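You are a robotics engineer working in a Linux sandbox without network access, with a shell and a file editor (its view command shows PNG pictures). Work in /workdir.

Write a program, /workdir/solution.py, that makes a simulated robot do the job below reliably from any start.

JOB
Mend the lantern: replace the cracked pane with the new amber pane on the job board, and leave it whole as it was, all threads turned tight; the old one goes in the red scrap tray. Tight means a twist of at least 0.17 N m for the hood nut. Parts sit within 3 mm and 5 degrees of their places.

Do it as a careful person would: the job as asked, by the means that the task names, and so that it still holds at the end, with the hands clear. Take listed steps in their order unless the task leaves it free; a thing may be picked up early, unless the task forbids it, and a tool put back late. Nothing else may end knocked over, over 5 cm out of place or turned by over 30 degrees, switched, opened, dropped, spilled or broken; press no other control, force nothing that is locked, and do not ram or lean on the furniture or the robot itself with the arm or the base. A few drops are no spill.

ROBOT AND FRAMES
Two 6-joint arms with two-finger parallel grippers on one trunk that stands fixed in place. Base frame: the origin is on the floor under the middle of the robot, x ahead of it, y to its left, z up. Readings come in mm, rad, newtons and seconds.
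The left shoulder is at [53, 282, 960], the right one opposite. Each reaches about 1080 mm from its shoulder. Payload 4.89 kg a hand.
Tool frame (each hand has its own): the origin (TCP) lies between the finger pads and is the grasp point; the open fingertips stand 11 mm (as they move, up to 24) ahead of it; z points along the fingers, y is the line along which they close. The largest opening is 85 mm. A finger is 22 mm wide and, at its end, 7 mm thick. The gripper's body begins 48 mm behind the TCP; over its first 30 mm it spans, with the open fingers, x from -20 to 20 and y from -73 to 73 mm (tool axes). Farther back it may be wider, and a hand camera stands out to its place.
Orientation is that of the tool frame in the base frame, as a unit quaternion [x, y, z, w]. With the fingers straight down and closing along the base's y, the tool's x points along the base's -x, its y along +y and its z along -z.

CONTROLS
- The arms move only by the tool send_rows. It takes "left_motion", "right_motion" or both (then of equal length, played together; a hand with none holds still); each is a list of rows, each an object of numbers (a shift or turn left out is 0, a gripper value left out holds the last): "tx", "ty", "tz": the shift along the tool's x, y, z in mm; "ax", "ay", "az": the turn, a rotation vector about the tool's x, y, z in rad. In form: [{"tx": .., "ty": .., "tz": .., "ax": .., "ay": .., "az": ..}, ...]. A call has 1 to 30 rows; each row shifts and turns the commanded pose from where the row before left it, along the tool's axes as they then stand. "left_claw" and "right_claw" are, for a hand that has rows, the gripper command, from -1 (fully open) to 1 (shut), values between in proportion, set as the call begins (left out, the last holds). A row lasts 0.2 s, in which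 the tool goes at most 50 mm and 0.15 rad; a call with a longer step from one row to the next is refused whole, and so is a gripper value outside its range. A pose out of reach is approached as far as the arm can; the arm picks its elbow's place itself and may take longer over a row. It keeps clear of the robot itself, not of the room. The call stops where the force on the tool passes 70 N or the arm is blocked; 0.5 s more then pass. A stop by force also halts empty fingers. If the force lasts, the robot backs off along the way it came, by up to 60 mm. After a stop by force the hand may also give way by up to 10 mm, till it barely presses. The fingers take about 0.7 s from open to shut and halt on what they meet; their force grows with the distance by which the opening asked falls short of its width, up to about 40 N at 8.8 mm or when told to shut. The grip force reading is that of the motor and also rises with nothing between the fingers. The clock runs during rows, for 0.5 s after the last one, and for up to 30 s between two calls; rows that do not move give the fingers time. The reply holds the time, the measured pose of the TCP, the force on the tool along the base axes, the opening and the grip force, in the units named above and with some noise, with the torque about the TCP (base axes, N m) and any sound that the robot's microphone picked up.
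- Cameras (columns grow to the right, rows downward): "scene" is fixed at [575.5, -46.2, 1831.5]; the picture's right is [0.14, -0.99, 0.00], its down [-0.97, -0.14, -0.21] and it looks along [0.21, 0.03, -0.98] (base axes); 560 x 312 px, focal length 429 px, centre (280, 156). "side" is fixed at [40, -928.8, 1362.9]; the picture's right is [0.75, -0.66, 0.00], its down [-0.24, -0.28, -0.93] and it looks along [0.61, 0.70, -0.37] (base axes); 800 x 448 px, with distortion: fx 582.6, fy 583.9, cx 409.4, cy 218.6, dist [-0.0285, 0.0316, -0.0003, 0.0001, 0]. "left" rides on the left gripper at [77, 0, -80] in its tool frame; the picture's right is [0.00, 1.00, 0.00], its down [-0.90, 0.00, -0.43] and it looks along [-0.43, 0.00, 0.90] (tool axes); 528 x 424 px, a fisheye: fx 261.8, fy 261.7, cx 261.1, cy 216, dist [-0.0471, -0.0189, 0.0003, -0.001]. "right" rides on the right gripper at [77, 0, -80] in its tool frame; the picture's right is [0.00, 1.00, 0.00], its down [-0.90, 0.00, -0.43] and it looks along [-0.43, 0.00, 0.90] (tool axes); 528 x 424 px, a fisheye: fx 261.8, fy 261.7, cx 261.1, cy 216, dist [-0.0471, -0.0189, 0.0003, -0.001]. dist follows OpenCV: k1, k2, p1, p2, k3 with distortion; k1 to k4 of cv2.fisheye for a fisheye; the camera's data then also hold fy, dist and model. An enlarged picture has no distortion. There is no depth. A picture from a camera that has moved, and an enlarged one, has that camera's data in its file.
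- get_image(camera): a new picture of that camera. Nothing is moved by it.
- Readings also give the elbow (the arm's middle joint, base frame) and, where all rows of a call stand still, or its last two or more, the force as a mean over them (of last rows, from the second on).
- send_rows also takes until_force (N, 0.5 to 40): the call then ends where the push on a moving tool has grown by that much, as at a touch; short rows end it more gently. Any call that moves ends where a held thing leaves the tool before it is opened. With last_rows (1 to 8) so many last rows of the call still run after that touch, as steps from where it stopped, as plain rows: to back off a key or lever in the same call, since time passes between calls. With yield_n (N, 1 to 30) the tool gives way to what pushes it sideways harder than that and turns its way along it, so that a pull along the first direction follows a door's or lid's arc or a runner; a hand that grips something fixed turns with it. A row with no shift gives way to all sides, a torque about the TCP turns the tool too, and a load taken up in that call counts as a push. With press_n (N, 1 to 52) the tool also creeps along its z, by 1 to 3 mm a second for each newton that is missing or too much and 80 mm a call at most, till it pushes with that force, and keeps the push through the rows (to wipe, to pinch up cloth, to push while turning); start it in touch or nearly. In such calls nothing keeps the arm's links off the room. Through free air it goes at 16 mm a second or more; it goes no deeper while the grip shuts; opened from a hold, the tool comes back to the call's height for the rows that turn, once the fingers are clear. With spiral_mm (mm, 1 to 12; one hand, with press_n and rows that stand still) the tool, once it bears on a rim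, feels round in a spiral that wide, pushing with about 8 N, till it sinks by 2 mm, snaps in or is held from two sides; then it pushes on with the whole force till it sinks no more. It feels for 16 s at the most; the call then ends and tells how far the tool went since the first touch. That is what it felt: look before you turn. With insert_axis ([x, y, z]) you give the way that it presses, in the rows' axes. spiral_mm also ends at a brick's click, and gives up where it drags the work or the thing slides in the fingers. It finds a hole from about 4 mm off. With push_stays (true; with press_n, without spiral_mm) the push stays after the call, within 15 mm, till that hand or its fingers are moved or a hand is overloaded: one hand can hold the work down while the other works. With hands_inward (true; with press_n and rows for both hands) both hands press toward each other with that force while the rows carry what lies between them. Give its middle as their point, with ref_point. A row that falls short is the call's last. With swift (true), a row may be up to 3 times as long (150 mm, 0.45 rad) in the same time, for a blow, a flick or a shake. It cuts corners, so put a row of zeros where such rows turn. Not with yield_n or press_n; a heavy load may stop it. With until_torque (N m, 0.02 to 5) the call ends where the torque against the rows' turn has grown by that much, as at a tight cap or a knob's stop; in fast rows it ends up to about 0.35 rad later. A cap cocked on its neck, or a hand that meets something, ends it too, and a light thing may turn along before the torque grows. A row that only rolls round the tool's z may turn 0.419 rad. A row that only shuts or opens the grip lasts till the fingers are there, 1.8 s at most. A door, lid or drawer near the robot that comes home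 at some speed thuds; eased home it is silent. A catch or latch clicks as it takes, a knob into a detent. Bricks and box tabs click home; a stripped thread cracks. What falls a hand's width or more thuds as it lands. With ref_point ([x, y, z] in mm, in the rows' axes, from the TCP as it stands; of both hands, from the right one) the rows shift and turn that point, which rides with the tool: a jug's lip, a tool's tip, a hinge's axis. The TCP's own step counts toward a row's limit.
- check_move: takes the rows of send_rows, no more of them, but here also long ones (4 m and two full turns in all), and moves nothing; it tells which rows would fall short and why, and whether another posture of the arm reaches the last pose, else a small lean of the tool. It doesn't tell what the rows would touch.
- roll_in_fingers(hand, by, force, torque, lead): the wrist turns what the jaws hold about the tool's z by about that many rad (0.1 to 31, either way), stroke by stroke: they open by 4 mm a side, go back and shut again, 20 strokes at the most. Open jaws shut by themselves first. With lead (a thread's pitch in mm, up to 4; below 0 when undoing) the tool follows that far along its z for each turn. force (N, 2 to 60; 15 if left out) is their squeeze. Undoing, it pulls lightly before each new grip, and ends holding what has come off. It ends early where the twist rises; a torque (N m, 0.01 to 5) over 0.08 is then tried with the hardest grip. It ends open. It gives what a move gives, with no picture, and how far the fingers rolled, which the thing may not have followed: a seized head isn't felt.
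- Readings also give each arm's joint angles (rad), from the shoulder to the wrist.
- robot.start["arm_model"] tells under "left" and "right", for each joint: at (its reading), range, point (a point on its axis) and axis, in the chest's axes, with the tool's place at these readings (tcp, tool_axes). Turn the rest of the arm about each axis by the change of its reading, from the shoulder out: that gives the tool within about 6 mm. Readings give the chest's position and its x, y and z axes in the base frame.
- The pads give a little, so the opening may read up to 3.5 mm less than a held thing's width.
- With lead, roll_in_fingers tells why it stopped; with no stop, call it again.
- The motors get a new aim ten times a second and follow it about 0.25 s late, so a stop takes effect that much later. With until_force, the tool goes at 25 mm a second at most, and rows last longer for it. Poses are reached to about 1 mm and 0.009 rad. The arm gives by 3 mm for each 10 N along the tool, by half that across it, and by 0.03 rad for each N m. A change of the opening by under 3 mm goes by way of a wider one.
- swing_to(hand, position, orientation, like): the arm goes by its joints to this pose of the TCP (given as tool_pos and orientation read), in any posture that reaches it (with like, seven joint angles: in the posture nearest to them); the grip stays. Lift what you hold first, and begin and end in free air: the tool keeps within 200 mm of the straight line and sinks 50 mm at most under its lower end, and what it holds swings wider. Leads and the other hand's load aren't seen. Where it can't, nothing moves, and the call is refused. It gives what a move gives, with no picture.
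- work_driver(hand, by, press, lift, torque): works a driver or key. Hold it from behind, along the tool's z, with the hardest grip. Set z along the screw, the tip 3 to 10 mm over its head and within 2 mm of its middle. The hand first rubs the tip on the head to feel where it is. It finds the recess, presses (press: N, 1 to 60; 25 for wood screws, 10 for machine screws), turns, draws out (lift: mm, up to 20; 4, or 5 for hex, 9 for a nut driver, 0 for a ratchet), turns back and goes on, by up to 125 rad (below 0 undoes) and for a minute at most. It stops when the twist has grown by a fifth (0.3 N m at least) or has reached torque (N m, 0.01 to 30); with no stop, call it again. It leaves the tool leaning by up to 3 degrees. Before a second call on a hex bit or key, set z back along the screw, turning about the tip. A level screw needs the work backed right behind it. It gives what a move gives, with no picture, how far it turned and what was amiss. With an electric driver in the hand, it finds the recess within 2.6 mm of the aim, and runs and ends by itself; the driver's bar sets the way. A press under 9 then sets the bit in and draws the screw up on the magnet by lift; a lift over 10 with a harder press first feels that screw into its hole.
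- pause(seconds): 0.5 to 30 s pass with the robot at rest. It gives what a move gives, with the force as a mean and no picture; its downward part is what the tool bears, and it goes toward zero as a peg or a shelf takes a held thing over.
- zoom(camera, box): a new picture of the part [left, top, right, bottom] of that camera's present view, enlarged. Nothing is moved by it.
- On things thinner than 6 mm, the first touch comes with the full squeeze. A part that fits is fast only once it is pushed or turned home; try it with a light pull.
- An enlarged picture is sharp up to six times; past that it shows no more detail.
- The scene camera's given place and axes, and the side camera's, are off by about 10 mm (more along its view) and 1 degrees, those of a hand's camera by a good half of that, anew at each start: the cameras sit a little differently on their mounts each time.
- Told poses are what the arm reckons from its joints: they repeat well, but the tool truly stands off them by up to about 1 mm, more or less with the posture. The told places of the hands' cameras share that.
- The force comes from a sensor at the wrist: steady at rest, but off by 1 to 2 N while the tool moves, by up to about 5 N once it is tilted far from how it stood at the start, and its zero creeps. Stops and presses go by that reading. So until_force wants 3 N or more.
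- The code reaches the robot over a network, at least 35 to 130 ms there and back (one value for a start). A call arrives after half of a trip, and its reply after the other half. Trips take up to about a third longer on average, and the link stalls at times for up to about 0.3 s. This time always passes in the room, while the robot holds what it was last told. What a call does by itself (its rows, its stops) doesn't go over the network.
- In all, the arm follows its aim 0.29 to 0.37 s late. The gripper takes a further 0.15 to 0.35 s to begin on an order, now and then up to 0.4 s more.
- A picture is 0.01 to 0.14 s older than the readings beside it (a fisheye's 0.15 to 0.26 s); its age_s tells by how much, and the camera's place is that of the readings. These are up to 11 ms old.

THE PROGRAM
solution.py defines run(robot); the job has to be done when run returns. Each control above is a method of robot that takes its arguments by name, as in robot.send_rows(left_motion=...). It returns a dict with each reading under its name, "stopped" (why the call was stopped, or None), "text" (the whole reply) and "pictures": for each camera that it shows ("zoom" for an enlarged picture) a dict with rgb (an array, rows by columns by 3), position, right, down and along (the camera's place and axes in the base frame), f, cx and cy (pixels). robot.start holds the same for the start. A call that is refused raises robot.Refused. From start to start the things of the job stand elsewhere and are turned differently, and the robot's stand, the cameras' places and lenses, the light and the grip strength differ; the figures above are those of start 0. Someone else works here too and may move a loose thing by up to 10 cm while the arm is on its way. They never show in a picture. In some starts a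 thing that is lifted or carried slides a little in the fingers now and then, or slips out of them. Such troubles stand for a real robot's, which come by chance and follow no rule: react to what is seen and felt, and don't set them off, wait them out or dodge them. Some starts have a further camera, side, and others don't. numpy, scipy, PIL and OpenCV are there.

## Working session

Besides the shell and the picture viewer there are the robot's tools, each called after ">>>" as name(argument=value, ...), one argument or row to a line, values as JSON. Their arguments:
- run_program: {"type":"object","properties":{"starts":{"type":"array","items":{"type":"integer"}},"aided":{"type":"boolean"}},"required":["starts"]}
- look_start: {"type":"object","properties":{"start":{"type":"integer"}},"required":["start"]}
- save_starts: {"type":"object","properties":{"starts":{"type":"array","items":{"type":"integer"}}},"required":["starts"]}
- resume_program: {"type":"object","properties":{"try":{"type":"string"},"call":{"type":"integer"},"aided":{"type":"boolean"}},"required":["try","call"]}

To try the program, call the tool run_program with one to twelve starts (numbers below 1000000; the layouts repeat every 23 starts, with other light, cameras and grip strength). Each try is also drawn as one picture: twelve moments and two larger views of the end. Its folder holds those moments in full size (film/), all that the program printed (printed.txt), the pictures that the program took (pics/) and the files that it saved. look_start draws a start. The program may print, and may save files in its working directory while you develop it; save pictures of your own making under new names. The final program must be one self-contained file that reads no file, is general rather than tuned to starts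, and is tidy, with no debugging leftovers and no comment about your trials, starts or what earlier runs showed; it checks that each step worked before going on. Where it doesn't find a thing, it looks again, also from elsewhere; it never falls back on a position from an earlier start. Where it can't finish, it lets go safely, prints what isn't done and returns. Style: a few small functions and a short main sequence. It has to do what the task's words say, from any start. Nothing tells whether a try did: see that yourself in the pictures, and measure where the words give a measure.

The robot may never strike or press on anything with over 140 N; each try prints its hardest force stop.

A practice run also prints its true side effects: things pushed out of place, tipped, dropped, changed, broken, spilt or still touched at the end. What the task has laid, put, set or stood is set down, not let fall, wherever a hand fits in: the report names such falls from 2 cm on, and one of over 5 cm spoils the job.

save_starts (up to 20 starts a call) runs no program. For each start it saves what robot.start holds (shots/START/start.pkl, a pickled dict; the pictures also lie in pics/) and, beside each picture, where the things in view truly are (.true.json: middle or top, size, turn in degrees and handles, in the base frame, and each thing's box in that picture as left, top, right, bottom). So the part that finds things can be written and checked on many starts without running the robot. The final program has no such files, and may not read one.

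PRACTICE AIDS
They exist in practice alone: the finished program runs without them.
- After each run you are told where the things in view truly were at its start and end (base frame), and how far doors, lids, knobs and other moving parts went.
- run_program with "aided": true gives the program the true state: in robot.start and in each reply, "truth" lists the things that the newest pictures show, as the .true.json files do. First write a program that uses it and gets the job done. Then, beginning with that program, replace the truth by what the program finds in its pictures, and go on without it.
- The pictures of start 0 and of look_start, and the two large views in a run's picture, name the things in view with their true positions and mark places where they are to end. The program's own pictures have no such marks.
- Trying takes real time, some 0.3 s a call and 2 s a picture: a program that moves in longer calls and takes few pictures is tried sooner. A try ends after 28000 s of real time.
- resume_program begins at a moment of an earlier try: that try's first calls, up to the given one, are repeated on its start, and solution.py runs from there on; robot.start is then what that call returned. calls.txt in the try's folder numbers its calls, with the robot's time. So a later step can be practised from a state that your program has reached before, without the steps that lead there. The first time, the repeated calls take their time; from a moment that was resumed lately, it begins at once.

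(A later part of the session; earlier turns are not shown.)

>>> run_program(
  starts=[130,131,132,133,134,135,136,137,138,139,140,141],
  aided=true,
)

```text
start 130: the program ran to its end; ended at 1545 s after 708 calls; force stops 0; side effects: lantern keeper was dropped, not set down; picture: runs/047_start130/film.png
truly, at the start (base frame, mm): amber pane middle [865.0, 150.0, 812.0], turned -90.0 degrees; amber pane middle [825.0, -100.0, 828.0], turned 0.0 degrees; amber pane middle [825.0, 0.0, 828.0], turned 0.0 degrees; brass keeper middle [825.0, -50.0, 892.0], turned -90.0 degrees; lantern hood middle [825.0, -50.0, 923.0], turned -90.0 degrees; hood nut middle [775.0, 0.0, 908.0], turned -90.0 degrees; hood nut middle [875.0, -100.0, 908.0], turned -90.0 degrees; cracked pane middle [775.0, -50.0, 828.0], turned -90.0 degrees; red scrap tray top [845.0, -340.0, 759.0], turned -90.0 degrees; scrap tray middle [845.0, -340.0, 770.0], turned -90.0 degrees
truly, at the end (base frame, mm): amber pane middle [865.0, 150.0, 812.0], turned -90.0 degrees; amber pane middle [826.0, -100.0, 828.0], turned 0.0 degrees; amber pane middle [876.0, -50.0, 828.0], turned -90.0 degrees; amber pane middle [826.0, 0.0, 828.0], turned 0.0 degrees; brass keeper middle [761.0, -95.0, 840.0], turned 95.0 degrees; lantern hood middle [709.0, 263.0, 781.0], turned -90.0 degrees; hood nut middle [791.0, 99.0, 762.0], turned -177.0 degrees; hood nut middle [880.0, -128.0, 762.0], turned -68.0 degrees; cracked pane middle [777.0, -51.0, 828.0], turned -90.0 degrees; red scrap tray top [845.0, -341.0, 759.0], turned -90.0 degrees; lantern frame middle [826.0, -50.0, 830.0], turned -90.0 degrees; job board middle [795.0, -50.0, 755.0], turned -90.0 degrees;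 scrap tray middle [845.0, -341.0, 770.0], turned -90.0 degrees; lantern leaflet middle [1109.0, -322.0, 873.0], turned -81.0 degrees
keeper
the far nut slipped out of the fingers
DROP out [-45. -49.]
   found [-142. -116.    0.] tilt 0 err [-0.5 -0.1  0.3] y 52.0 tilt 180
DROP in  [-79. -71.]
   found [-46. -55.  94.] tilt 79 err [ 0.  -0.1  0.8] y 28.0 tilt 101
DROP out [-58. -61.]
   found [ -79. -179.   18.] tilt 17 err [ 0.1 -0.6  0.1] y -31.0 tilt 17
   the fingers bumped into something at the keeper
   the keeper slipped out of the fingers
DROP out [-66. -69.]
   found [ -60. -116.    8.] tilt 8 err [-0.2  0.6  0.6] y 87.0 tilt 8
   the keeper slipped out of the fingers
DROP in  [-59. -74.]
   found [-110. -146.    0.] tilt 0 err [-0.7 -0.6  0.4] y -109.0 tilt 180
DROP out [-40. -42.]
   found [-23. -53.  78.] tilt 70 err [ 47.5 -11.4  -5.5] y 95.0 tilt 98
   the keeper is no longer where it was
   the keeper is no longer where it was
   the keeper is no longer where it was
   cannot find the keeper
   the keeper is no longer where it was
   the keeper is no longer where it was
   the keeper is no longer where it was
END stuck
t 1545.0 pics 278 cpu 446

start 131: the program ran to its end; ended at 718 s after 319 calls; force stops 0; side effects: none; picture: runs/047_start131/film.png
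truly, at the start (base frame, mm): amber pane middle [865.0, 250.0, 812.0], turned -90.0 degrees; amber pane middle [825.0, 0.0, 828.0], turned 0.0 degrees; amber pane middle [825.0, 100.0, 828.0], turned 0.0 degrees; brass keeper middle [825.0, 50.0, 892.0], turned -90.0 degrees; lantern hood middle [825.0, 50.0, 923.0], turned -90.0 degrees; hood nut middle [775.0, 100.0, 908.0], turned -90.0 degrees; hood nut middle [875.0, 0.0, 908.0], turned -90.0 degrees; cracked pane middle [775.0, 50.0, 828.0], turned -90.0 degrees; red scrap tray top [845.0, -240.0, 759.0], turned -90.0 degrees; scrap tray middle [845.0, -240.0, 770.0], turned -90.0 degrees
truly, at the end (base frame, mm): amber pane middle [870.0, 255.0, 812.0], turned -90.0 degrees; amber pane middle [824.0, -1.0, 828.0], turned 0.0 degrees; amber pane middle [874.0, 49.0, 828.0], turned -90.0 degrees; amber pane middle [824.0, 98.0, 828.0], turned 0.0 degrees; brass keeper middle [824.0, 49.0, 892.0], turned -90.0 degrees; lantern hood middle [824.0, 199.0, 782.0], turned 102.0 degrees; hood nut middle [821.0, 236.0, 762.0], turned -107.0 degrees; hood nut middle [801.0, -101.0, 762.0], turned -23.0 degrees; cracked pane middle [774.0, 49.0, 828.0], turned -90.0 degrees; red scrap tray top [845.0, -240.0, 759.0], turned -90.0 degrees; lantern frame middle [824.0, 49.0, 830.0], turned -90.0 degrees; job board middle [795.0, 50.0, 755.0], turned -90.0 degrees
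hood
DROP out [-27.  75.]
   found [-39. 113.  36.] tilt 32 err [ -1.5 -13.2 -14.5] y -95.0 tilt 32
DROP in  [-21.  55.]
   found [-20.  53. 149.] tilt 6 err [-3.1  0.3 -2.5] y -90.0 tilt 5
DROP out [-28.  75.]
   found [-16. 147.  48.] tilt 140 err [-15.9  -3.5  18.5] y 102.0 tilt 139
   no hand can get at the overturned hood
   no hand can get at the overturned hood
END stuck
t 717.6 pics 97 cpu 154

start 132: the program ran to its end; ended at 677 s after 273 calls; force stops 0; side effects: none; picture: runs/047_start132/film.png
truly, at the start (base frame, mm): amber pane middle [865.0, 300.0, 812.0], turned -90.0 degrees; amber pane middle [825.0, 50.0, 828.0], turned 0.0 degrees; amber pane middle [825.0, 150.0, 828.0], turned 0.0 degrees; brass keeper middle [825.0, 100.0, 892.0], turned -90.0 degrees; lantern hood middle [825.0, 100.0, 923.0], turned -90.0 degrees; hood nut middle [775.0, 150.0, 908.0], turned -90.0 degrees; hood nut middle [875.0, 50.0, 908.0], turned -90.0 degrees; cracked pane middle [775.0, 100.0, 828.0], turned -90.0 degrees; red scrap tray top [845.0, -190.0, 759.0], turned -90.0 degrees
truly, at the end (base frame, mm): amber pane middle [865.0, 300.0, 812.0], turned -90.0 degrees; amber pane middle [825.0, 50.0, 828.0], turned 0.0 degrees; amber pane middle [875.0, 99.0, 828.0], turned -90.0 degrees; amber pane middle [825.0, 149.0, 828.0], turned 0.0 degrees; brass keeper middle [753.0, 1.0, 815.0], turned 16.0 degrees; lantern hood middle [708.0, 413.0, 781.0], turned -91.0 degrees; hood nut middle [790.0, 249.0, 762.0], turned 176.0 degrees; hood nut middle [802.0, -50.0, 762.0], turned -25.0 degrees; cracked pane middle [775.0, 99.0, 828.0], turned -90.0 degrees; red scrap tray top [845.0, -190.0, 759.0], turned -90.0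 degrees; lantern frame middle [824.0, 99.0, 830.0], turned -90.0 degrees; job board middle [795.0, 100.0, 755.0], turned -90.0 degrees; scrap tray middle [845.0, -190.0, 770.0], turned -90.0 degrees; lantern leaflet middle [1125.0, -68.0, 873.0], turned -86.0 degrees
keeper
DROP out [-25. -27.]
   found [-70. -76.  93.] tilt 89 err [-2.4 20.8 34.1] y 16.0 tilt 90
   the keeper is no longer where it was
   no hand can get at the keeper
   no hand can get at the keeper
END stuck
t 677.4 pics 88 cpu 194

start 133: the program ran to its end; ended at 1042 s after 464 calls; force stops 0; side effects: lantern hood was dropped, not set down; picture: runs/047_start133/film.png
truly, at the start (base frame, mm): amber pane middle [865.0, 150.0, 812.0], turned -90.0 degrees; amber pane middle [825.0, -100.0, 828.0], turned 0.0 degrees; amber pane middle [825.0, 0.0, 828.0], turned 0.0 degrees; brass keeper middle [825.0, -50.0, 892.0], turned -90.0 degrees; lantern hood middle [825.0, -50.0, 923.0], turned -90.0 degrees; hood nut middle [775.0, 0.0, 908.0], turned -90.0 degrees; hood nut middle [875.0, -100.0, 908.0], turned -90.0 degrees; cracked pane middle [775.0, -50.0, 828.0], turned -90.0 degrees; red scrap tray top [845.0, -340.0, 759.0], turned -90.0 degrees
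truly, at the end (base frame, mm): amber pane middle [865.0, 150.0, 812.0], turned -90.0 degrees; amber pane middle [825.0, -101.0, 828.0], turned 0.0 degrees; amber pane middle [875.0, -50.0, 828.0], turned -90.0 degrees; amber pane middle [825.0, -1.0, 828.0], turned 0.0 degrees; brass keeper middle [825.0, -51.0, 892.0], turned -89.0 degrees; lantern hood middle [826.0, -51.0, 923.0], turned -90.0 degrees; hood nut middle [805.0, 143.0, 762.0], turned -117.0 degrees; hood nut middle [802.0, -200.0, 762.0], turned -42.0 degrees; cracked pane middle [775.0, -51.0, 828.0], turned -90.0 degrees; red scrap tray top [845.0, -340.0, 759.0], turned -90.0 degrees; lantern frame middle [824.0, -51.0, 830.0], turned -90.0 degrees; job board middle [795.0, -50.0, 755.0], turned -90.0 degrees; scrap tray middle [845.0, -340.0, 770.0], turned -90.0 degrees
hood
DROP out [-20.  51.]
   found [-55. 223.  47.] tilt 138 err [ 3.9 15.3 18.8] y 76.0 tilt 139
DROP in  [-31. 113.]
   found [-57. 143.  12.] tilt 8 err [ 2.5 -2.8 -5.1] y -56.0 tilt 8
DROP out [-16.  42.]
   found [-18.  46. 148.] tilt 5 err [-3.1 -1.2 -1.7] y -90.0 tilt 5
DROP out [-35.  92.]
   found [-43. 113.  36.] tilt 32 err [ -1.3 -13.5 -14.5] y -96.0 tilt 32
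DROP in  [-17.  43.]
   found [-12.  32. 148.] tilt 5 err [-2.1 -1.2 -2.6] y -90.0 tilt 5
DROP out [-48. 124.]
   found [-50. 135.   8.] tilt 7 err [-0.   2.8 -2.9] y -89.0 tilt 7
t 1040.8 pics 142 cpu 204

start 134: the program ran to its end; ended at 1173 s after 524 calls; force stops 0; side effects: lantern hood was dropped, not set down; picture: runs/047_start134/film.png
truly, at the start (base frame, mm): amber pane middle [865.0, 200.0, 812.0], turned -90.0 degrees; amber pane middle [825.0, -50.0, 828.0], turned 0.0 degrees; amber pane middle [825.0, 50.0, 828.0], turned 0.0 degrees; brass keeper middle [825.0, 0.0, 892.0], turned -90.0 degrees; lantern hood middle [825.0, 0.0, 923.0], turned -90.0 degrees; hood nut middle [775.0, 50.0, 908.0], turned -90.0 degrees; hood nut middle [875.0, -50.0, 908.0], turned -90.0 degrees; cracked pane middle [775.0, 0.0, 828.0], turned -90.0 degrees; red scrap tray top [845.0, -290.0, 759.0], turned -90.0 degrees
truly, at the end (base frame, mm): amber pane middle [908.0, 308.0, 757.0], turned -3.0 degrees; amber pane middle [825.0, -51.0, 828.0], turned 0.0 degrees; amber pane middle [875.0, -1.0, 828.0], turned -90.0 degrees; amber pane middle [825.0, 49.0, 828.0], turned 0.0 degrees; brass keeper middle [825.0, -1.0, 892.0], turned -91.0 degrees; lantern hood middle [825.0, -1.0, 923.0], turned 90.0 degrees; hood nut middle [802.0, 217.0, 768.0], turned 180.0 degrees; hood nut middle [802.0, -149.0, 762.0], turned -43.0 degrees; cracked pane middle [775.0, -1.0, 828.0], turned -90.0 degrees; red scrap tray top [845.0, -290.0, 759.0], turned -90.0 degrees; lantern frame middle [824.0, -1.0, 830.0], turned -90.0 degrees; job board middle [795.0, 0.0, 755.0], turned -90.0 degrees; scrap tray middle [845.0, -290.0, 770.0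], turned -90.0 degrees; lantern leaflet middle [1104.0, -214.0, 873.0], turned -83.0 degrees
hood
DROP out [-36.  98.]
   found [-54. 125.  14.] tilt 9 err [ 3.5 -1.4 -5.7] y -88.0 tilt 9
DROP in  [-38. 106.]
   found [-12. 124.  47.] tilt 138 err [ -2.3 -15.8  19.2] y 83.0 tilt 139
DROP out [-35.  95.]
   found [-26. 111.  36.] tilt 33 err [ -0.8 -12.7 -14.2] y 87.0 tilt 33
DROP out [-26.  69.]
   found [-42. 201.  47.] tilt 139 err [-2.7 16.3 19. ] y -81.0 tilt 139
   nothing bears the hood
the right arm fell short
DROP in  [-17.  57.]
   found [-11.  44. 148.] tilt 5 err [-1.5  0.5 -1.7] y 90.0 tilt 5
DROP out [-41. 110.]
   found [-68. 121.   9.] tilt 8 err [ 0.3 -2.7 -3.4] y 93.0 tilt 8
t 1171.7 pics 162 cpu 237

start 135: the program ran to its end; ended at 949 s after 453 calls; force stops 0; side effects: none; picture: runs/047_start135/film.png
truly, at the start (base frame, mm): amber pane middle [865.0, 300.0, 812.0], turned -90.0 degrees; amber pane middle [825.0, 50.0, 828.0], turned 0.0 degrees; brass keeper middle [825.0, 100.0, 892.0], turned -90.0 degrees; lantern hood middle [825.0, 100.0, 923.0], turned -90.0 degrees; hood nut middle [775.0, 150.0, 908.0], turned -90.0 degrees; hood nut middle [875.0, 50.0, 908.0], turned -90.0 degrees; cracked pane middle [775.0, 100.0, 828.0], turned -90.0 degrees; red scrap tray top [845.0, -190.0, 759.0], turned -90.0 degrees
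truly, at the end (base frame, mm): amber pane middle [870.0, 300.0, 812.0], turned -90.0 degrees; amber pane middle [825.0, 49.0, 828.0], turned 0.0 degrees; amber pane middle [875.0, 99.0, 828.0], turned -90.0 degrees; amber pane middle [825.0, 149.0, 828.0], turned 0.0 degrees; brass keeper middle [825.0, 98.0, 892.0], turned -89.0 degrees; lantern hood middle [826.0, 98.0, 923.0], turned -90.0 degrees; hood nut middle [778.0, 449.0, 762.0], turned 149.0 degrees; hood nut middle [801.0, -49.0, 762.0], turned -29.0 degrees; cracked pane middle [775.0, 99.0, 828.0], turned -90.0 degrees; red scrap tray top [845.0, -190.0, 759.0], turned -90.0 degrees; lantern frame middle [824.0, 99.0, 830.0], turned -90.0 degrees; job board middle [795.0, 100.0, 755.0], turned -90.0 degrees; scrap tray middle [845.0, -190.0, 770.0], turned -90.0 degrees
hood
DROP out [-15.  39.]
   found [-15.  46. 149.] tilt 6 err [-2.2  0.6 -1.9] y -90.0 tilt 5
DROP in  [-14.  40.]
   found [ -9.  27. 148.] tilt 5 err [-2.3  0.  -2.3] y -90.0 tilt 5
DROP out [-43. 114.]
   found [-63. 123.  13.] tilt 9 err [ 3.3 -2.2 -5.5] y -88.0 tilt 8
DROP out [-22.  61.]
   found [-33. 198.  47.] tilt 138 err [-3.5 15.4 18.8] y 99.0 tilt 139
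DROP in  [-19.  57.]
   found [-12.  40. 148.] tilt 5 err [-2.2 -0.1 -2.3] y -76.0 tilt 5
DROP out [-22.  49.]
   found [-36. 232.  47.] tilt 138 err [-5.5 15.4 18.8] y 107.0 tilt 139
t 948.5 pics 119 cpu 146

start 136: the program ran to its end; ended at 976 s after 470 calls; force stops 0; side effects: lantern keeper was dropped, not set down; picture: runs/047_start136/film.png
truly, at the start (base frame, mm): amber pane middle [865.0, 200.0, 812.0], turned -90.0 degrees; amber pane middle [825.0, -50.0, 828.0], turned 0.0 degrees; amber pane middle [825.0, 50.0, 828.0], turned 0.0 degrees; brass keeper middle [825.0, 0.0, 892.0], turned -90.0 degrees; lantern hood middle [825.0, 0.0, 923.0], turned -90.0 degrees; hood nut middle [775.0, 50.0, 908.0], turned -90.0 degrees; hood nut middle [875.0, -50.0, 908.0], turned -90.0 degrees; cracked pane middle [775.0, 0.0, 828.0], turned -90.0 degrees; red scrap tray top [845.0, -290.0, 759.0], turned -90.0 degrees
truly, at the end (base frame, mm): amber pane middle [865.0, 200.0, 812.0], turned -90.0 degrees; amber pane middle [825.0, -50.0, 828.0], turned 0.0 degrees; amber pane middle [875.0, 0.0, 828.0], turned -90.0 degrees; amber pane middle [825.0, 49.0, 828.0], turned 0.0 degrees; brass keeper middle [825.0, 0.0, 892.0], turned 179.0 degrees; lantern hood middle [708.0, 314.0, 781.0], turned -91.0 degrees; hood nut middle [790.0, 150.0, 762.0], turned -180.0 degrees; hood nut middle [805.0, -151.0, 762.0], turned -56.0 degrees; cracked pane middle [775.0, -1.0, 828.0], turned -90.0 degrees; red scrap tray top [849.0, -320.0, 759.0], turned -85.0 degrees; lantern frame middle [824.0, 0.0, 830.0], turned -90.0 degrees; job board middle [795.0, 0.0, 755.0], turned -90.0 degrees; scrap tray middle [849.0, -320.0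, 770.0], turned -85.0 degrees; lantern leaflet middle [1167.0, -192.0, 873.0], turned -88.0 degrees
keeper
DROP out [-54. -57.]
   found [ -86. -180.   18.] tilt 17 err [-0.3 -0.4  0.1] y 70.0 tilt 163
DROP in  [ -77. -103.]
   found [-84. -60.  52.] tilt 60 err [-0.3 -0.2  0. ] y 108.0 tilt 119
DROP out [-50. -54.]
   found [ -94. -158.   16.] tilt 13 err [-0.1 -0.8  0.2] y 158.0 tilt 15
DROP out [-50. -56.]
   found [ -62. -148.    9.] tilt 9 err [-0.6  0.1  1.4] y 81.0 tilt 172
DROP in  [-32. -53.]
   found [ -79. -140.    7.] tilt 7 err [-0.2 -0.5 -0.2] y 169.0 tilt 7
DROP out [-72. -77.]
   found [ -11. -153.    1.] tilt 0 err [-0.1 -0.4  0.4] y -85.0 tilt 180
t 974.6 pics 136 cpu 158

start 137: the program ran to its end; ended at 855 s after 410 calls; force stops 0; side effects: lantern keeper was dropped, not set down; picture: runs/047_start137/film.png
truly, at the start (base frame, mm): amber pane middle [865.0, 200.0, 812.0], turned -90.0 degrees; amber pane middle [825.0, -50.0, 828.0], turned 0.0 degrees; amber pane middle [825.0, 50.0, 828.0], turned 0.0 degrees; brass keeper middle [825.0, 0.0, 892.0], turned -90.0 degrees; lantern hood middle [825.0, 0.0, 923.0], turned -90.0 degrees; hood nut middle [775.0, 50.0, 908.0], turned -90.0 degrees; hood nut middle [875.0, -50.0, 908.0], turned -90.0 degrees; cracked pane middle [775.0, 0.0, 828.0], turned -90.0 degrees; red scrap tray top [845.0, -290.0, 759.0], turned -90.0 degrees; scrap tray middle [845.0, -290.0, 770.0], turned -90.0 degrees
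truly, at the end (base frame, mm): amber pane middle [865.0, 200.0, 812.0], turned -90.0 degrees; amber pane middle [826.0, -50.0, 828.0], turned 0.0 degrees; amber pane middle [875.0, 0.0, 828.0], turned -90.0 degrees; amber pane middle [825.0, 50.0, 828.0], turned 0.0 degrees; brass keeper middle [826.0, -1.0, 892.0], turned -90.0 degrees; lantern hood middle [709.0, 314.0, 781.0], turned -90.0 degrees; hood nut middle [791.0, 149.0, 762.0], turned -179.0 degrees; hood nut middle [804.0, -162.0, 762.0], turned -62.0 degrees; cracked pane middle [776.0, 0.0, 828.0], turned -90.0 degrees; red scrap tray top [845.0, -293.0, 759.0], turned -89.0 degrees; lantern frame middle [825.0, 0.0, 830.0], turned -90.0 degrees; job board middle [795.0, 0.0, 755.0], turned -90.0 degrees; scrap tray middle [845.0, -293.0, 770.0], turned -89.0 degrees; lantern leaflet middle [1105.0, -181.0, 873.0], turned -89.0 degrees
keeper
DROP out [-57. -61.]
   found [-132. -127.   -0.] tilt 0 err [-0.2 -0.9  0.7] y 48.0 tilt 180
DROP in  [-46. -39.]
   found [-141.  -71.   -0.] tilt 0 err [-0.7  0.2  0.6] y -178.0 tilt 0
DROP out [-89. -94.]
   found [ -72. -115.   11.] tilt 8 err [0.2 0.1 0.2] y -109.0 tilt 8
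DROP out [-66. -72.]
   found [-127. -125.    1.] tilt 0 err [ 1.  -0.5  0.7] y 48.0 tilt 180
DROP in  [-29. -26.]
   found [-155.  -73.    0.] tilt 0 err [-0.7  0.4  0.8] y -168.0 tilt 0
DROP out [-80. -86.]
   found [ -64. -115.   13.] tilt 8 err [ 0.2 -0.2  0.1] y -106.0 tilt 9
t 853.8 pics 110 cpu 111

start 138: the program ran to its end; ended at 1147 s after 511 calls; force stops 0; side effects: lantern hood was dropped, not set down; picture: runs/047_start138/film.png
truly, at the start (base frame, mm): amber pane middle [865.0, 250.0, 812.0], turned -90.0 degrees; amber pane middle [825.0, 0.0, 828.0], turned 0.0 degrees; amber pane middle [825.0, 100.0, 828.0], turned 0.0 degrees; brass keeper middle [825.0, 50.0, 892.0], turned -90.0 degrees; lantern hood middle [825.0, 50.0, 923.0], turned -90.0 degrees; hood nut middle [775.0, 100.0, 908.0], turned -90.0 degrees; hood nut middle [875.0, 0.0, 908.0], turned -90.0 degrees; cracked pane middle [775.0, 50.0, 828.0], turned -90.0 degrees; red scrap tray top [845.0, -240.0, 759.0], turned -90.0 degrees
truly, at the end (base frame, mm): amber pane middle [870.0, 262.0, 812.0], turned -90.0 degrees; amber pane middle [825.0, -1.0, 828.0], turned 1.0 degrees; amber pane middle [875.0, 50.0, 828.0], turned -89.0 degrees; amber pane middle [824.0, 99.0, 828.0], turned 1.0 degrees; brass keeper middle [825.0, 49.0, 892.0], turned -89.0 degrees; lantern hood middle [825.0, 49.0, 923.0], turned -89.0 degrees; hood nut middle [793.0, 242.0, 767.0], turned -3.0 degrees; hood nut middle [803.0, -100.0, 762.0], turned -5.0 degrees; cracked pane middle [774.0, 49.0, 828.0], turned -89.0 degrees; red scrap tray top [845.0, -240.0, 759.0], turned -90.0 degrees; lantern frame middle [824.0, 49.0, 830.0], turned -89.0 degrees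; job board middle [795.0, 50.0, 755.0], turned -90.0 degrees; scrap tray middle [845.0, -240.0, 770.0], turned -90.0 degrees; lantern leaflet middle [1113.0, -178.0, 873.0], turned -90.0 degrees
hood
DROP out [-45. 122.]
   found [-69. 136.  11.] tilt 9 err [ 4.1  1.2 -5.2] y -81.0 tilt 9
DROP in  [-37. 103.]
   found [-23. 145.  47.] tilt 138 err [  1.4 -15.1  18.7] y 96.0 tilt 139
DROP out [-28.  78.]
   found [-45. 227.  47.] tilt 139 err [-1.  16.6 18.4] y -88.0 tilt 139
DROP out [-21.  57.]
   found [-24. 200.  47.] tilt 139 err [-2.6 16.3 18.4] y -82.0 tilt 139
DROP in  [-17.  60.]
   found [ -8. 110.  39.] tilt 35 err [  0.1 -14.  -16. ] y 91.0 tilt 35
DROP out [-29.  83.]
   found [-81. 157.  47.] tilt 138 err [-15.1  -5.2  18.4] y -70.0 tilt 139
t 1145.0 pics 154 cpu 225

start 139: the program ran to its end; ended at 890 s after 425 calls; force stops 0; side effects: lantern keeper was dropped, not set down; picture: runs/047_start139/film.png
truly, at the start (base frame, mm): amber pane middle [865.0, 200.0, 812.0], turned -90.0 degrees; amber pane middle [825.0, -50.0, 828.0], turned 0.0 degrees; amber pane middle [825.0, 50.0, 828.0], turned 0.0 degrees; brass keeper middle [825.0, 0.0, 892.0], turned -90.0 degrees; lantern hood middle [825.0, 0.0, 923.0], turned -90.0 degrees; hood nut middle [775.0, 50.0, 908.0], turned -90.0 degrees; hood nut middle [875.0, -50.0, 908.0], turned -90.0 degrees; cracked pane middle [775.0, 0.0, 828.0], turned -90.0 degrees; red scrap tray top [845.0, -290.0, 759.0], turned -90.0 degrees
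truly, at the end (base frame, mm): amber pane middle [865.0, 200.0, 812.0], turned -90.0 degrees; amber pane middle [825.0, -50.0, 828.0], turned 0.0 degrees; amber pane middle [875.0, 0.0, 828.0], turned -90.0 degrees; amber pane middle [825.0, 50.0, 828.0], turned 0.0 degrees; brass keeper middle [826.0, 0.0, 892.0], turned -90.0 degrees; lantern hood middle [709.0, 314.0, 781.0], turned -90.0 degrees; hood nut middle [791.0, 150.0, 762.0], turned -180.0 degrees; hood nut middle [830.0, -177.0, 762.0], turned -34.0 degrees; cracked pane middle [775.0, 0.0, 828.0], turned -90.0 degrees; red scrap tray top [845.0, -297.0, 759.0], turned -89.0 degrees; lantern frame middle [825.0, 0.0, 830.0], turned -90.0 degrees; job board middle [795.0, 0.0, 755.0], turned -90.0 degrees; scrap tray middle [845.0, -297.0, 770.0], turned -89.0 degrees
keeper
DROP out [-38. -42.]
   found [-158. -109.    0.] tilt 0 err [-0.4  0.7 -0.3] y 49.0 tilt 180
DROP in  [-29. -17.]
   found [-114. -125.    0.] tilt 0 err [-0.3  1.6 -0.3] y -156.0 tilt 0
DROP out [-62. -67.]
   found [-119. -101.    0.] tilt 0 err [ 0.9  1.  -0.3] y 48.0 tilt 180
DROP out [-81. -88.]
   found [ -85. -113.   10.] tilt 8 err [ 0.6  0.  -0.1] y -6.0 tilt 172
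   the keeper slipped out of the fingers
DROP in  [-62. -69.]
   found [ -69. -140.    7.] tilt 6 err [ 0.2 -0.4 -0.6] y -11.0 tilt 7
DROP out [-82. -91.]
   found [ -70. -121.   10.] tilt 8 err [ 1.  -1.2 -0.4] y -122.0 tilt 8
t 889.3 pics 115 cpu 117

start 140: the program ran to its end; ended at 1044 s after 498 calls; force stops 0; side effects: none; picture: runs/047_start140/film.png
truly, at the start (base frame, mm): amber pane middle [865.0, 200.0, 812.0], turned -90.0 degrees; amber pane middle [825.0, -50.0, 828.0], turned 0.0 degrees; amber pane middle [825.0, 50.0, 828.0], turned 0.0 degrees; brass keeper middle [825.0, 0.0, 892.0], turned -90.0 degrees; lantern hood middle [825.0, 0.0, 923.0], turned -90.0 degrees; hood nut middle [775.0, 50.0, 908.0], turned -90.0 degrees; hood nut middle [875.0, -50.0, 908.0], turned -90.0 degrees; cracked pane middle [775.0, 0.0, 828.0], turned -90.0 degrees; red scrap tray top [845.0, -290.0, 759.0], turned -90.0 degrees
truly, at the end (base frame, mm): amber pane middle [865.0, 200.0, 812.0], turned -90.0 degrees; amber pane middle [825.0, -50.0, 828.0], turned 0.0 degrees; amber pane middle [875.0, 0.0, 828.0], turned -90.0 degrees; amber pane middle [825.0, 50.0, 828.0], turned 0.0 degrees; brass keeper middle [825.0, 1.0, 892.0], turned 0.0 degrees; lantern hood middle [708.0, 314.0, 781.0], turned -90.0 degrees; hood nut middle [790.0, 151.0, 762.0], turned -179.0 degrees; hood nut middle [797.0, -158.0, 762.0], turned -43.0 degrees; cracked pane middle [775.0, 0.0, 828.0], turned -90.0 degrees; red scrap tray top [845.0, -292.0, 759.0], turned -89.0 degrees; lantern frame middle [824.0, 0.0, 830.0], turned -90.0 degrees; job board middle [795.0, 0.0, 755.0], turned -90.0 degrees; scrap tray middle [845.0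, -292.0, 770.0], turned -89.0 degrees
keeper
DROP out [-67. -71.]
   found [ -40. -170.   19.] tilt 17 err [-0.  -0.4  1. ] y 89.0 tilt 163
DROP in  [-52. -78.]
   found [-65. -64.  82.] tilt 80 err [14.7  3.5 23.3] y -176.0 tilt 99
   the keeper is no longer where it was
   the fingers missed the keeper
DROP out [-50. -54.]
   found [-124. -105.    1.] tilt 0 err [-0.3  0.5  0.8] y -40.0 tilt 0
DROP out [-76. -81.]
   found [ -52. -164.   17.] tilt 17 err [-0.4  0.2  0.8] y 92.0 tilt 163
DROP in  [-25. -44.]
   found [ -93. -152.    7.] tilt 7 err [-0.1 -0.3  0.7] y -174.0 tilt 7
DROP out [-37. -40.]
   found [-124. -124.    1.] tilt 0 err [-0.2  0.1  0.7] y 51.0 tilt 180
t 1042.5 pics 153 cpu 195

start 141: the program ran to its end; ended at 1192 s after 555 calls; force stops 0; side effects: lantern keeper was dropped, not set down; picture: runs/047_start141/film.png
truly, at the start (base frame, mm): amber pane middle [865.0, 250.0, 812.0], turned -90.0 degrees; amber pane middle [825.0, 0.0, 828.0], turned 0.0 degrees; amber pane middle [825.0, 100.0, 828.0], turned 0.0 degrees; brass keeper middle [825.0, 50.0, 892.0], turned -90.0 degrees; lantern hood middle [825.0, 50.0, 923.0], turned -90.0 degrees; hood nut middle [775.0, 100.0, 908.0], turned -90.0 degrees; hood nut middle [875.0, 0.0, 908.0], turned -90.0 degrees; cracked pane middle [775.0, 50.0, 828.0], turned -90.0 degrees; red scrap tray top [845.0, -240.0, 759.0], turned -90.0 degrees
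truly, at the end (base frame, mm): amber pane middle [865.0, 250.0, 812.0], turned -90.0 degrees; amber pane middle [825.0, 0.0, 828.0], turned 1.0 degrees; amber pane middle [875.0, 50.0, 828.0], turned -89.0 degrees; amber pane middle [824.0, 99.0, 828.0], turned 1.0 degrees; brass keeper middle [826.0, 49.0, 892.0], turned -180.0 degrees; lantern hood middle [709.0, 365.0, 781.0], turned -90.0 degrees; hood nut middle [791.0, 199.0, 762.0], turned 179.0 degrees; hood nut middle [802.0, -110.0, 762.0], turned -11.0 degrees; cracked pane middle [775.0, 49.0, 828.0], turned -89.0 degrees; red scrap tray top [847.0, -244.0, 759.0], turned -90.0 degrees; lantern frame middle [824.0, 49.0, 830.0], turned -89.0 degrees; job board middle [795.0, 50.0, 755.0], turned -90.0 degrees; scrap tray middle [847.0, -244.0, 770.0], turned -90.0 degrees; lantern leaflet middle [1106.0, -106.0, 873.0], turned -84.0 degrees
keeper
DROP out [-80. -83.]
   found [-39. -93.  46.] tilt 50 err [-0.3  0.5  0.7] y -86.0 tilt 50
   the keeper slipped out of the fingers
DROP in  [-49. -50.]
   found [-110. -140.    0.] tilt 0 err [-0.  -0.7  0.4] y 54.0 tilt 180
DROP out [-58. -60.]
   found [ -99. -172.   16.] tilt 15 err [-0.6 -0.6 -0.1] y -33.0 tilt 15
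   the keeper slipped out of the fingers
DROP out [-60. -62.]
   found [ -85. -149.   17.] tilt 13 err [ 1.3  0.  -0.4] y -106.0 tilt 167
DROP in  [-85. -91.]
   found [-163.  -87.    0.] tilt 0 err [ 0.4 -0.2  0.4] y -71.0 tilt 0
DROP out [-62. -64.]
   found [ -80. -150.   17.] tilt 13 err [ 0.4 -0.1  0.1] y 79.0 tilt 167
t 1190.9 pics 164 cpu 215
```

```bash
cd /workdir && for c in 047_start139 047_start141 047_start130; do echo "=== $c"; grep -n -B9 -A5 'TROUBLE the keeper slipped' runs/$c/log.txt | cut -c1-190; done | head -90; echo; grep -n -B14 -A12 'TROUBLE nothing bears' runs/047_start134/log.txt | cut -c1-190
```

```text
=== 047_start139
392-  stud #81 0.86 0.86 0.50 [776.23  50.58 900.37] [0.1 0.4 0. ]
393-  stud #82 0.86 0.86 0.33 [875.34 -50.71 900.82] [0.2 0.1 0. ]
394-    r t=669.3 n=9 [699.7, -185.8, 943.5] F [0.6, 0.4, -0.5] Tz 0.02 op 35.8 {'t_claw': 0.15} 
395-    r t=675.1 n=12 [700.1, -185.9, 829.3] F [0.4, 0.6, 0.1] Tz 0.01 op 35.8 {'_force': 8.0} 
396-  sight keeper True #83 0.67 [ 700.5 -135.5  754.8    0.     0.    -0.5] err [ 1.5  0.5 -0.2] tyaw 0.0 tilt 180
397-    r t=677.6 n=3 [700.2, -185.7, 796.8] F [1.2, 0.5, -0.8] Tz 0.01 op 35.8 {'_force': 8.0} 
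398-    r t=679.1 n=4 [700.5, -185.5, 780.8] F [1.3, 0.0, 0.2] Tz 0.01 op 35.8 {'_force': 4.0} 
399-    r t=680.6 n=1 [700.5, -185.6, 780.7] F [0.7, -0.1, 0.2] Tz 0.06 op 19.8 {'t_claw': 1.0} 
400-    r t=682.5 n=6 [700.5, -185.8, 805.3] F [0.5, 0.4, -0.9] Tz 0.01 op 0.0 {'_force': 8.0} 
401:TROUBLE the keeper slipped out of the fingers
402-    r t=684.1 n=2 [700.5, -185.7, 805.4] F [0.5, 0.2, -0.8] Tz 0.0 op 12.2 {'t_claw': 0.72} 
403-    r t=690.3 n=12 [699.7, -185.7, 943.6] F [0.8, -0.2, -0.5] Tz -0.02 op 12.2 {'_force': 15.0} 
404-    r t=693.0 n=6 [670.1, -134.7, 1003.2] F [1.5, 0.2, -0.3] Tz -0.01 op 85.1 {'t_claw': -1.0} 
405-  (hunt #83 0.67
406-  (tint 0.56
=== 047_start141
271-    r t=481.8 n=17 [839.4, -60.9, 945.2] F [0.5, -1.1, 2.5] Tz 0.03 op 36.5 {'t_claw': 0.15} 
272-    r t=484.0 n=5 [839.1, -60.6, 918.4] F [0.2, -1.3, 2.7] Tz -0.01 op 36.5 {'_force': 8.0} 
273-  sight keeper True #56 0.63 [ 788.9  -45.2  801.6   -3.4   73.8 -160.1] err [ 0.2 -0.   0.8] tyaw -86.0 tilt 50
274-    r t=486.6 n=3 [839.4, -60.7, 886.8] F [0.6, -0.8, 2.8] Tz 0.05 op 36.5 {'_force': 8.0} 
275-    r t=487.9 n=3 [840.1, -60.2, 886.8] F [0.5, -1.0, 2.4] Tz 0.03 op 36.5  
276-    r t=491.4 n=14 [840.7, -60.8, 817.4] F [0.5, -1.0, 2.6] Tz 0.04 op 36.5 {'_force': 4.0} 
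277-    r t=492.6 n=1 [840.8, -60.8, 817.4] F [0.4, -0.4, 2.5] Tz 0.01 op 20.0 {'t_claw': 1.0} 
278-    r t=494.9 n=8 [831.8, -83.8, 843.0] F [0.6, -1.1, 0.9] Tz 0.02 op 20.0 {'_force': 8.0} 
279-    r t=498.1 n=22 [786.4, -102.0, 969.1] F [0.5, -1.7, 0.2] Tz 0.04 op 0.0  ['heard: thud', 'stopped in row 14 (right hand): the held thing left the tool; the commanded pose is now the 
280:TROUBLE the keeper slipped out of the fingers
281-    r t=499.6 n=2 [786.3, -102.2, 971.4] F [0.0, -1.2, 1.1] Tz 0.01 op 11.9 {'t_claw': 0.72} 
282-    r t=500.5 n=1 [786.3, -102.2, 971.4] F [0.0, -1.0, 1.0] Tz 0.01 op 11.9 {'_force': 15.0} 
283-    r t=504.8 n=13 [758.6, -45.5, 1002.7] F [0.5, -0.3, -0.1] Tz -0.03 op 85.3 {'t_claw': -1.0} 
284-  (hunt #56 0.63
285-  identify keeper False #57 0.12 0.12 0.11 0.11 [ 788.9  -45.2  801.6   -3.4   73.8 -160.1] -> [ 788.9  -45.2  801.6   -3.4   73.8 -160.1] 
--
419-  stud #90 0.91 0.91 0.76 [875.83   0.43 901.48] [ 0.4 -0.1  0. ]
420-    l t=729.9 n=16 [650.6, -84.9, 944.8] F [0.8, -0.2, 0.6] Tz -0.02 op 36.0 {'t_claw': 0.15} 
421-    l t=735.6 n=12 [650.0, -84.7, 829.9] F [1.0, 0.7, 0.6] Tz 0.0 op 36.0 {'_force': 8.0} 
422-  sight keeper True #91 0.71 [700.2 -85.  755.5  -0.1   0.  -89.9] err [0.2 1.  0.5] tyaw 0.0 tilt 0
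423-    l t=738.1 n=3 [650.2, -84.9, 797.5] F [1.0, 0.1, 0.7] Tz 0.01 op 36.0 {'_force': 8.0} 
424-    l t=739.5 n=4 [650.1, -85.0, 781.2] F [0.8, -0.1, 1.0] Tz 0.01 op 36.0 {'_force': 4.0} 
425-    l t=740.8 n=1 [650.0, -85.0, 781.1] F [0.2, -0.1, 0.9] Tz 0.02 op 20.0 {'t_claw': 1.0} 
426-    l t=742.7 n=6 [650.2, -85.3, 806.5] F [1.1, 0.0, -2.0] Tz 0.0 op 20.0 {'_force': 8.0} 
427-    l t=745.7 n=21 [702.1, -60.6, 946.5] F [1.7, 0.5, 0.2] Tz -0.01 op 0.0  ['stopped in row 13 (left hand): the held thing left the tool; the commanded pose is now the measured one']
428:TROUBLE the keeper slipped out of the fingers
429-    l t=747.2 n=2 [701.7, -60.8, 946.4] F [1.1, 0.2, 0.0] Tz -0.01 op 11.9 {'t_claw': 0.72} 
430-    l t=748.1 n=1 [701.7, -60.8, 946.4] F [1.2, 0.2, 0.0] Tz 0.01 op 11.9 {'_force': 15.0} 
431-    l t=752.1 n=12 [670.3, -85.1, 1003.8] F [1.4, 0.1, 0.1] Tz -0.01 op 84.7 {'t_claw': -1.0} 
432-  (hunt #91 0.71
433-  identify keeper False #92 0.16 0.16 0.15 0.15 [700.2 -85.  755.5  -0.1   0.  -89.9] -> [700.2 -85.  755.5  -0.1   0.  -89.9] 
=== 047_start130
402-  stud #89 0.87 0.87 0.66 [ 877.4  -100.79  901.4 ] [ 0.6 -0.2  0. ]
403-    r t=707.3 n=8 [687.1, -163.8, 944.4] F [0.6, 0.1, -1.0] Tz -0.01 op 35.6 {'t_claw': 0.15} 
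404-    r t=713.0 n=12 [687.5, -163.4, 828.6] F [-0.5, 0.0, -0.3] Tz -0.02 op 35.6 {'_force': 8.0} 
405-  sight keeper True #90 0.74 [ 688.1 -213.9  755.5   -0.    -0.1  -89.9] err [ 0.1 -0.9  0.5] tyaw 0.0 tilt 0
406-    r t=715.6 n=3 [687.8, -164.0, 797.4] F [-0.2, 0.1, -1.1] Tz -0.01 op 35.6 {'_force': 8.0} 
407-    r t=717.2 n=4 [687.9, -164.0, 781.0] F [-0.2, 0.0, -0.6] Tz -0.02 op 35.6 {'_force': 4.0} 
408-    r t=718.5 n=1 [687.9, -164.1, 780.9] F [-0.3, 0.0, -0.1] Tz -0.01 op 20.1 {'t_claw': 1.0} 
409-    r t=720.5 n=6 [687.8, -163.5, 805.5] F [-0.4, -0.3, -2.1] Tz -0.04 op 20.1 {'_force': 8.0} 
410-    r t=722.8 n=21 [687.6, -163.2, 944.7] F [-0.3, -0.2, -0.6] Tz -0.03 op 0.0  ['stopped in row 9 (right hand): the held thing left the tool; the commanded pose is now the measured one'
411:TROUBLE the keeper slipped out of the fingers
412-    r t=724.3 n=2 [687.5, -163.4, 944.7] F [-0.2, -0.1, -1.3] Tz -0.02 op 12.1 {'t_claw': 0.72} 
413-    r t=725.3 n=1 [687.5, -163.4, 944.6] F [-0.3, 0.4, -1.1] Tz -0.02 op 12.1 {'_force': 15.0} 
414-    r t=728.3 n=6 [658.1, -214.3, 1003.4] F [-0.8, 0.4, -0.1] Tz -0.02 op 85.2 {'t_claw': -1.0} 
415-  (hunt #90 0.74
416-  identify keeper False #91 0.46 0.46 0.46 0.45 [ 688.1 -213.9  755.5   -0.    -0.1  -89.9] -> [ 688.1 -213.9  755.5   -0.    -0.1  -89.9] 
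--
506-    r t=867.0 n=9 [701.0, -235.6, 944.3] F [-0.5, 0.3, -0.8] Tz -0.01 op 35.6 {'t_claw': 0.15} 
507-    r t=872.7 n=12 [701.5, -235.5, 829.5] F [-0.4, -0.1, -0.5] Tz 0.0 op 35.6 {'_force': 8.0} 
508-  sight keeper True #116 0.66 [ 701.6 -184.6  755.5    0.    -0.1   -0.2] err [0.6 0.4 0.5] tyaw 90.0 tilt 0
509-    r t=875.3 n=3 [701.5, -235.1, 797.8] F [0.0, -0.3, -0.1] Tz 0.0 op 35.6 {'_force': 8.0} 
510-    r t=876.7 n=3 [701.2, -234.0, 797.9] F [-0.9, -0.5, -1.0] Tz -0.01 op 35.6  
511-    r t=878.2 n=4 [701.4, -234.2, 780.9] F [-0.2, -0.3, -1.1] Tz 0.0 op 35.6 {'_force': 4.0} 
512-    r t=879.6 n=1 [701.3, -234.2, 780.8] F [-1.7, -0.1, 3.7] Tz 0.01 op 20.1 {'t_claw': 1.0} 
513-    r t=881.6 n=6 [701.0, -234.4, 805.8] F [-0.6, -0.2, -2.7] Tz -0.02 op 20.1 {'_force': 8.0} 
514-    r t=884.1 n=11 [711.4, -222.2, 946.8] F [-0.4, 0.0, -0.2] Tz -0.01 op 0.0  ['stopped in row 10 (right hand): the held thing left the tool; the commanded pose is now the measured one'
515:TROUBLE the keeper slipped out of the fingers
516-    r t=885.6 n=2 [711.0, -223.5, 946.4] F [-0.6, -0.3, -0.9] Tz 0.0 op 12.1 {'t_claw': 0.72} 
517-    r t=886.6 n=1 [711.0, -223.5, 946.5] F [-0.7, -0.5, -0.6] Tz 0.0 op 12.1 {'_force': 15.0} 
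518-    r t=889.6 n=6 [672.0, -184.5, 1003.4] F [-0.4, -0.3, -0.7] Tz -0.01 op 85.2 {'t_claw': -1.0} 
519-  (hunt #116 0.66
520-  (tint 0.57

461-  spot hood 112 [-118.  315.    0.]
462-    l t=826.6 n=9 [539.6, 340.2, 1077.5] F [0.7, 1.0, 0.9] Tz -0.01 op 84.9  
463-    r t=831.7 n=17 [783.8, 155.8, 950.1] F [-0.6, 0.0, -0.2] Tz -0.03 op 40.0 {'t_claw': 0.06} 
464-    r t=834.2 n=5 [784.1, 155.3, 916.4] F [0.1, 0.0, -0.1] Tz 0.03 op 40.0 {'_force': 8.0} 
465-  sight hood True #113 0.75 [776.2 247.5 757.5  41.4 -35.9  91.6] err [-2.7 15.5 18.8] tyaw -81.0 tilt 139
466-    r t=836.8 n=3 [783.5, 154.8, 883.9] F [0.0, 0.3, -0.4] Tz -0.01 op 40.0 {'_force': 8.0} 
467-    r t=838.1 n=3 [785.0, 154.6, 881.9] F [-0.7, 0.4, -0.4] Tz -0.04 op 40.0  
468-    r t=840.2 n=7 [785.3, 154.3, 847.0] F [-0.1, 0.5, -0.2] Tz -0.03 op 40.0 {'_force': 4.0} 
469-    r t=841.7 n=1 [785.3, 155.8, 851.2] F [-1.5, 1.9, 6.0] Tz 0.04 op 17.1 {'t_claw': 1.0} 
470-    r t=845.0 n=13 [785.4, 153.4, 907.1] F [-0.3, 0.2, -2.9] Tz -0.03 op 4.0 {'_force': 25.0} 
471-    r t=849.9 n=21 [674.4, 310.1, 1036.0] F [-0.3, -0.1, -2.3] Tz -0.04 op 4.0  
472-    r t=850.9 n=13 [674.7, 310.0, 1030.4] F [-0.1, -0.1, -2.0] Tz -0.02 op 4.0 {'_force': 8.0} 
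473-    r t=857.6 n=30 [675.4, 309.2, 1028.6] F [-0.2, 0.3, -3.0] Tz -0.05 op 4.0 {'_force': 3.0} 
474-    r t=858.7 n=2 [675.4, 309.2, 1028.6] F [-0.4, 0.2, -2.8] Tz -0.06 op 4.0 {'_force': 3.0} 
475:TROUBLE nothing bears the hood
476-    r t=860.6 n=25 [674.2, 308.3, 1166.9] F [-0.5, 0.1, -2.8] Tz -0.04 op 4.0  
477-TROUBLE the right arm fell short
478-    r t=867.1 n=30 [675.3, 308.8, 1028.9] F [-0.5, 0.1, -2.0] Tz -0.05 op 4.0 {'_force': 4.0} 
479-    r t=868.0 n=30 [675.3, 308.8, 1029.0] F [-0.5, -0.2, -2.4] Tz -0.03 op 4.0 {'_force': 4.0} 
480-    r t=868.9 n=18 [675.3, 308.8, 1029.0] F [-0.8, 0.2, -2.3] Tz -0.06 op 4.0 {'_force': 4.0} 
481-    r t=870.4 n=2 [675.1, 308.9, 1028.9] F [-0.7, 0.7, -0.4] Tz -0.09 op 16.1 {'t_claw': 0.62} ['heard: thud']
482-    r t=871.3 n=1 [675.2, 308.9, 1028.8] F [-0.6, 0.4, 0.0] Tz -0.08 op 16.1 {'_force': 15.0} 
483-    r t=876.4 n=17 [793.1, -221.3, 1001.5] F [-0.4, 0.3, -0.3] Tz 0.02 op 85.2 {'t_claw': -1.0} 
484-  (hunt #114 0.63 0.45 0.39 0.34
485-  identify hood False #115 0.58 0.58 0.52 0.52 [ 811.3 -279.   805.8  167.5   -2.5   64.3] -> None 
486-  (hunt #115 0.58 0.58 0.52 0.52
487-  identify hood False #116 0.42 0.42 0.42 0.42 [ 827.9 -284.4  804.3   95.3 -108.3   36.6] -> None 
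```

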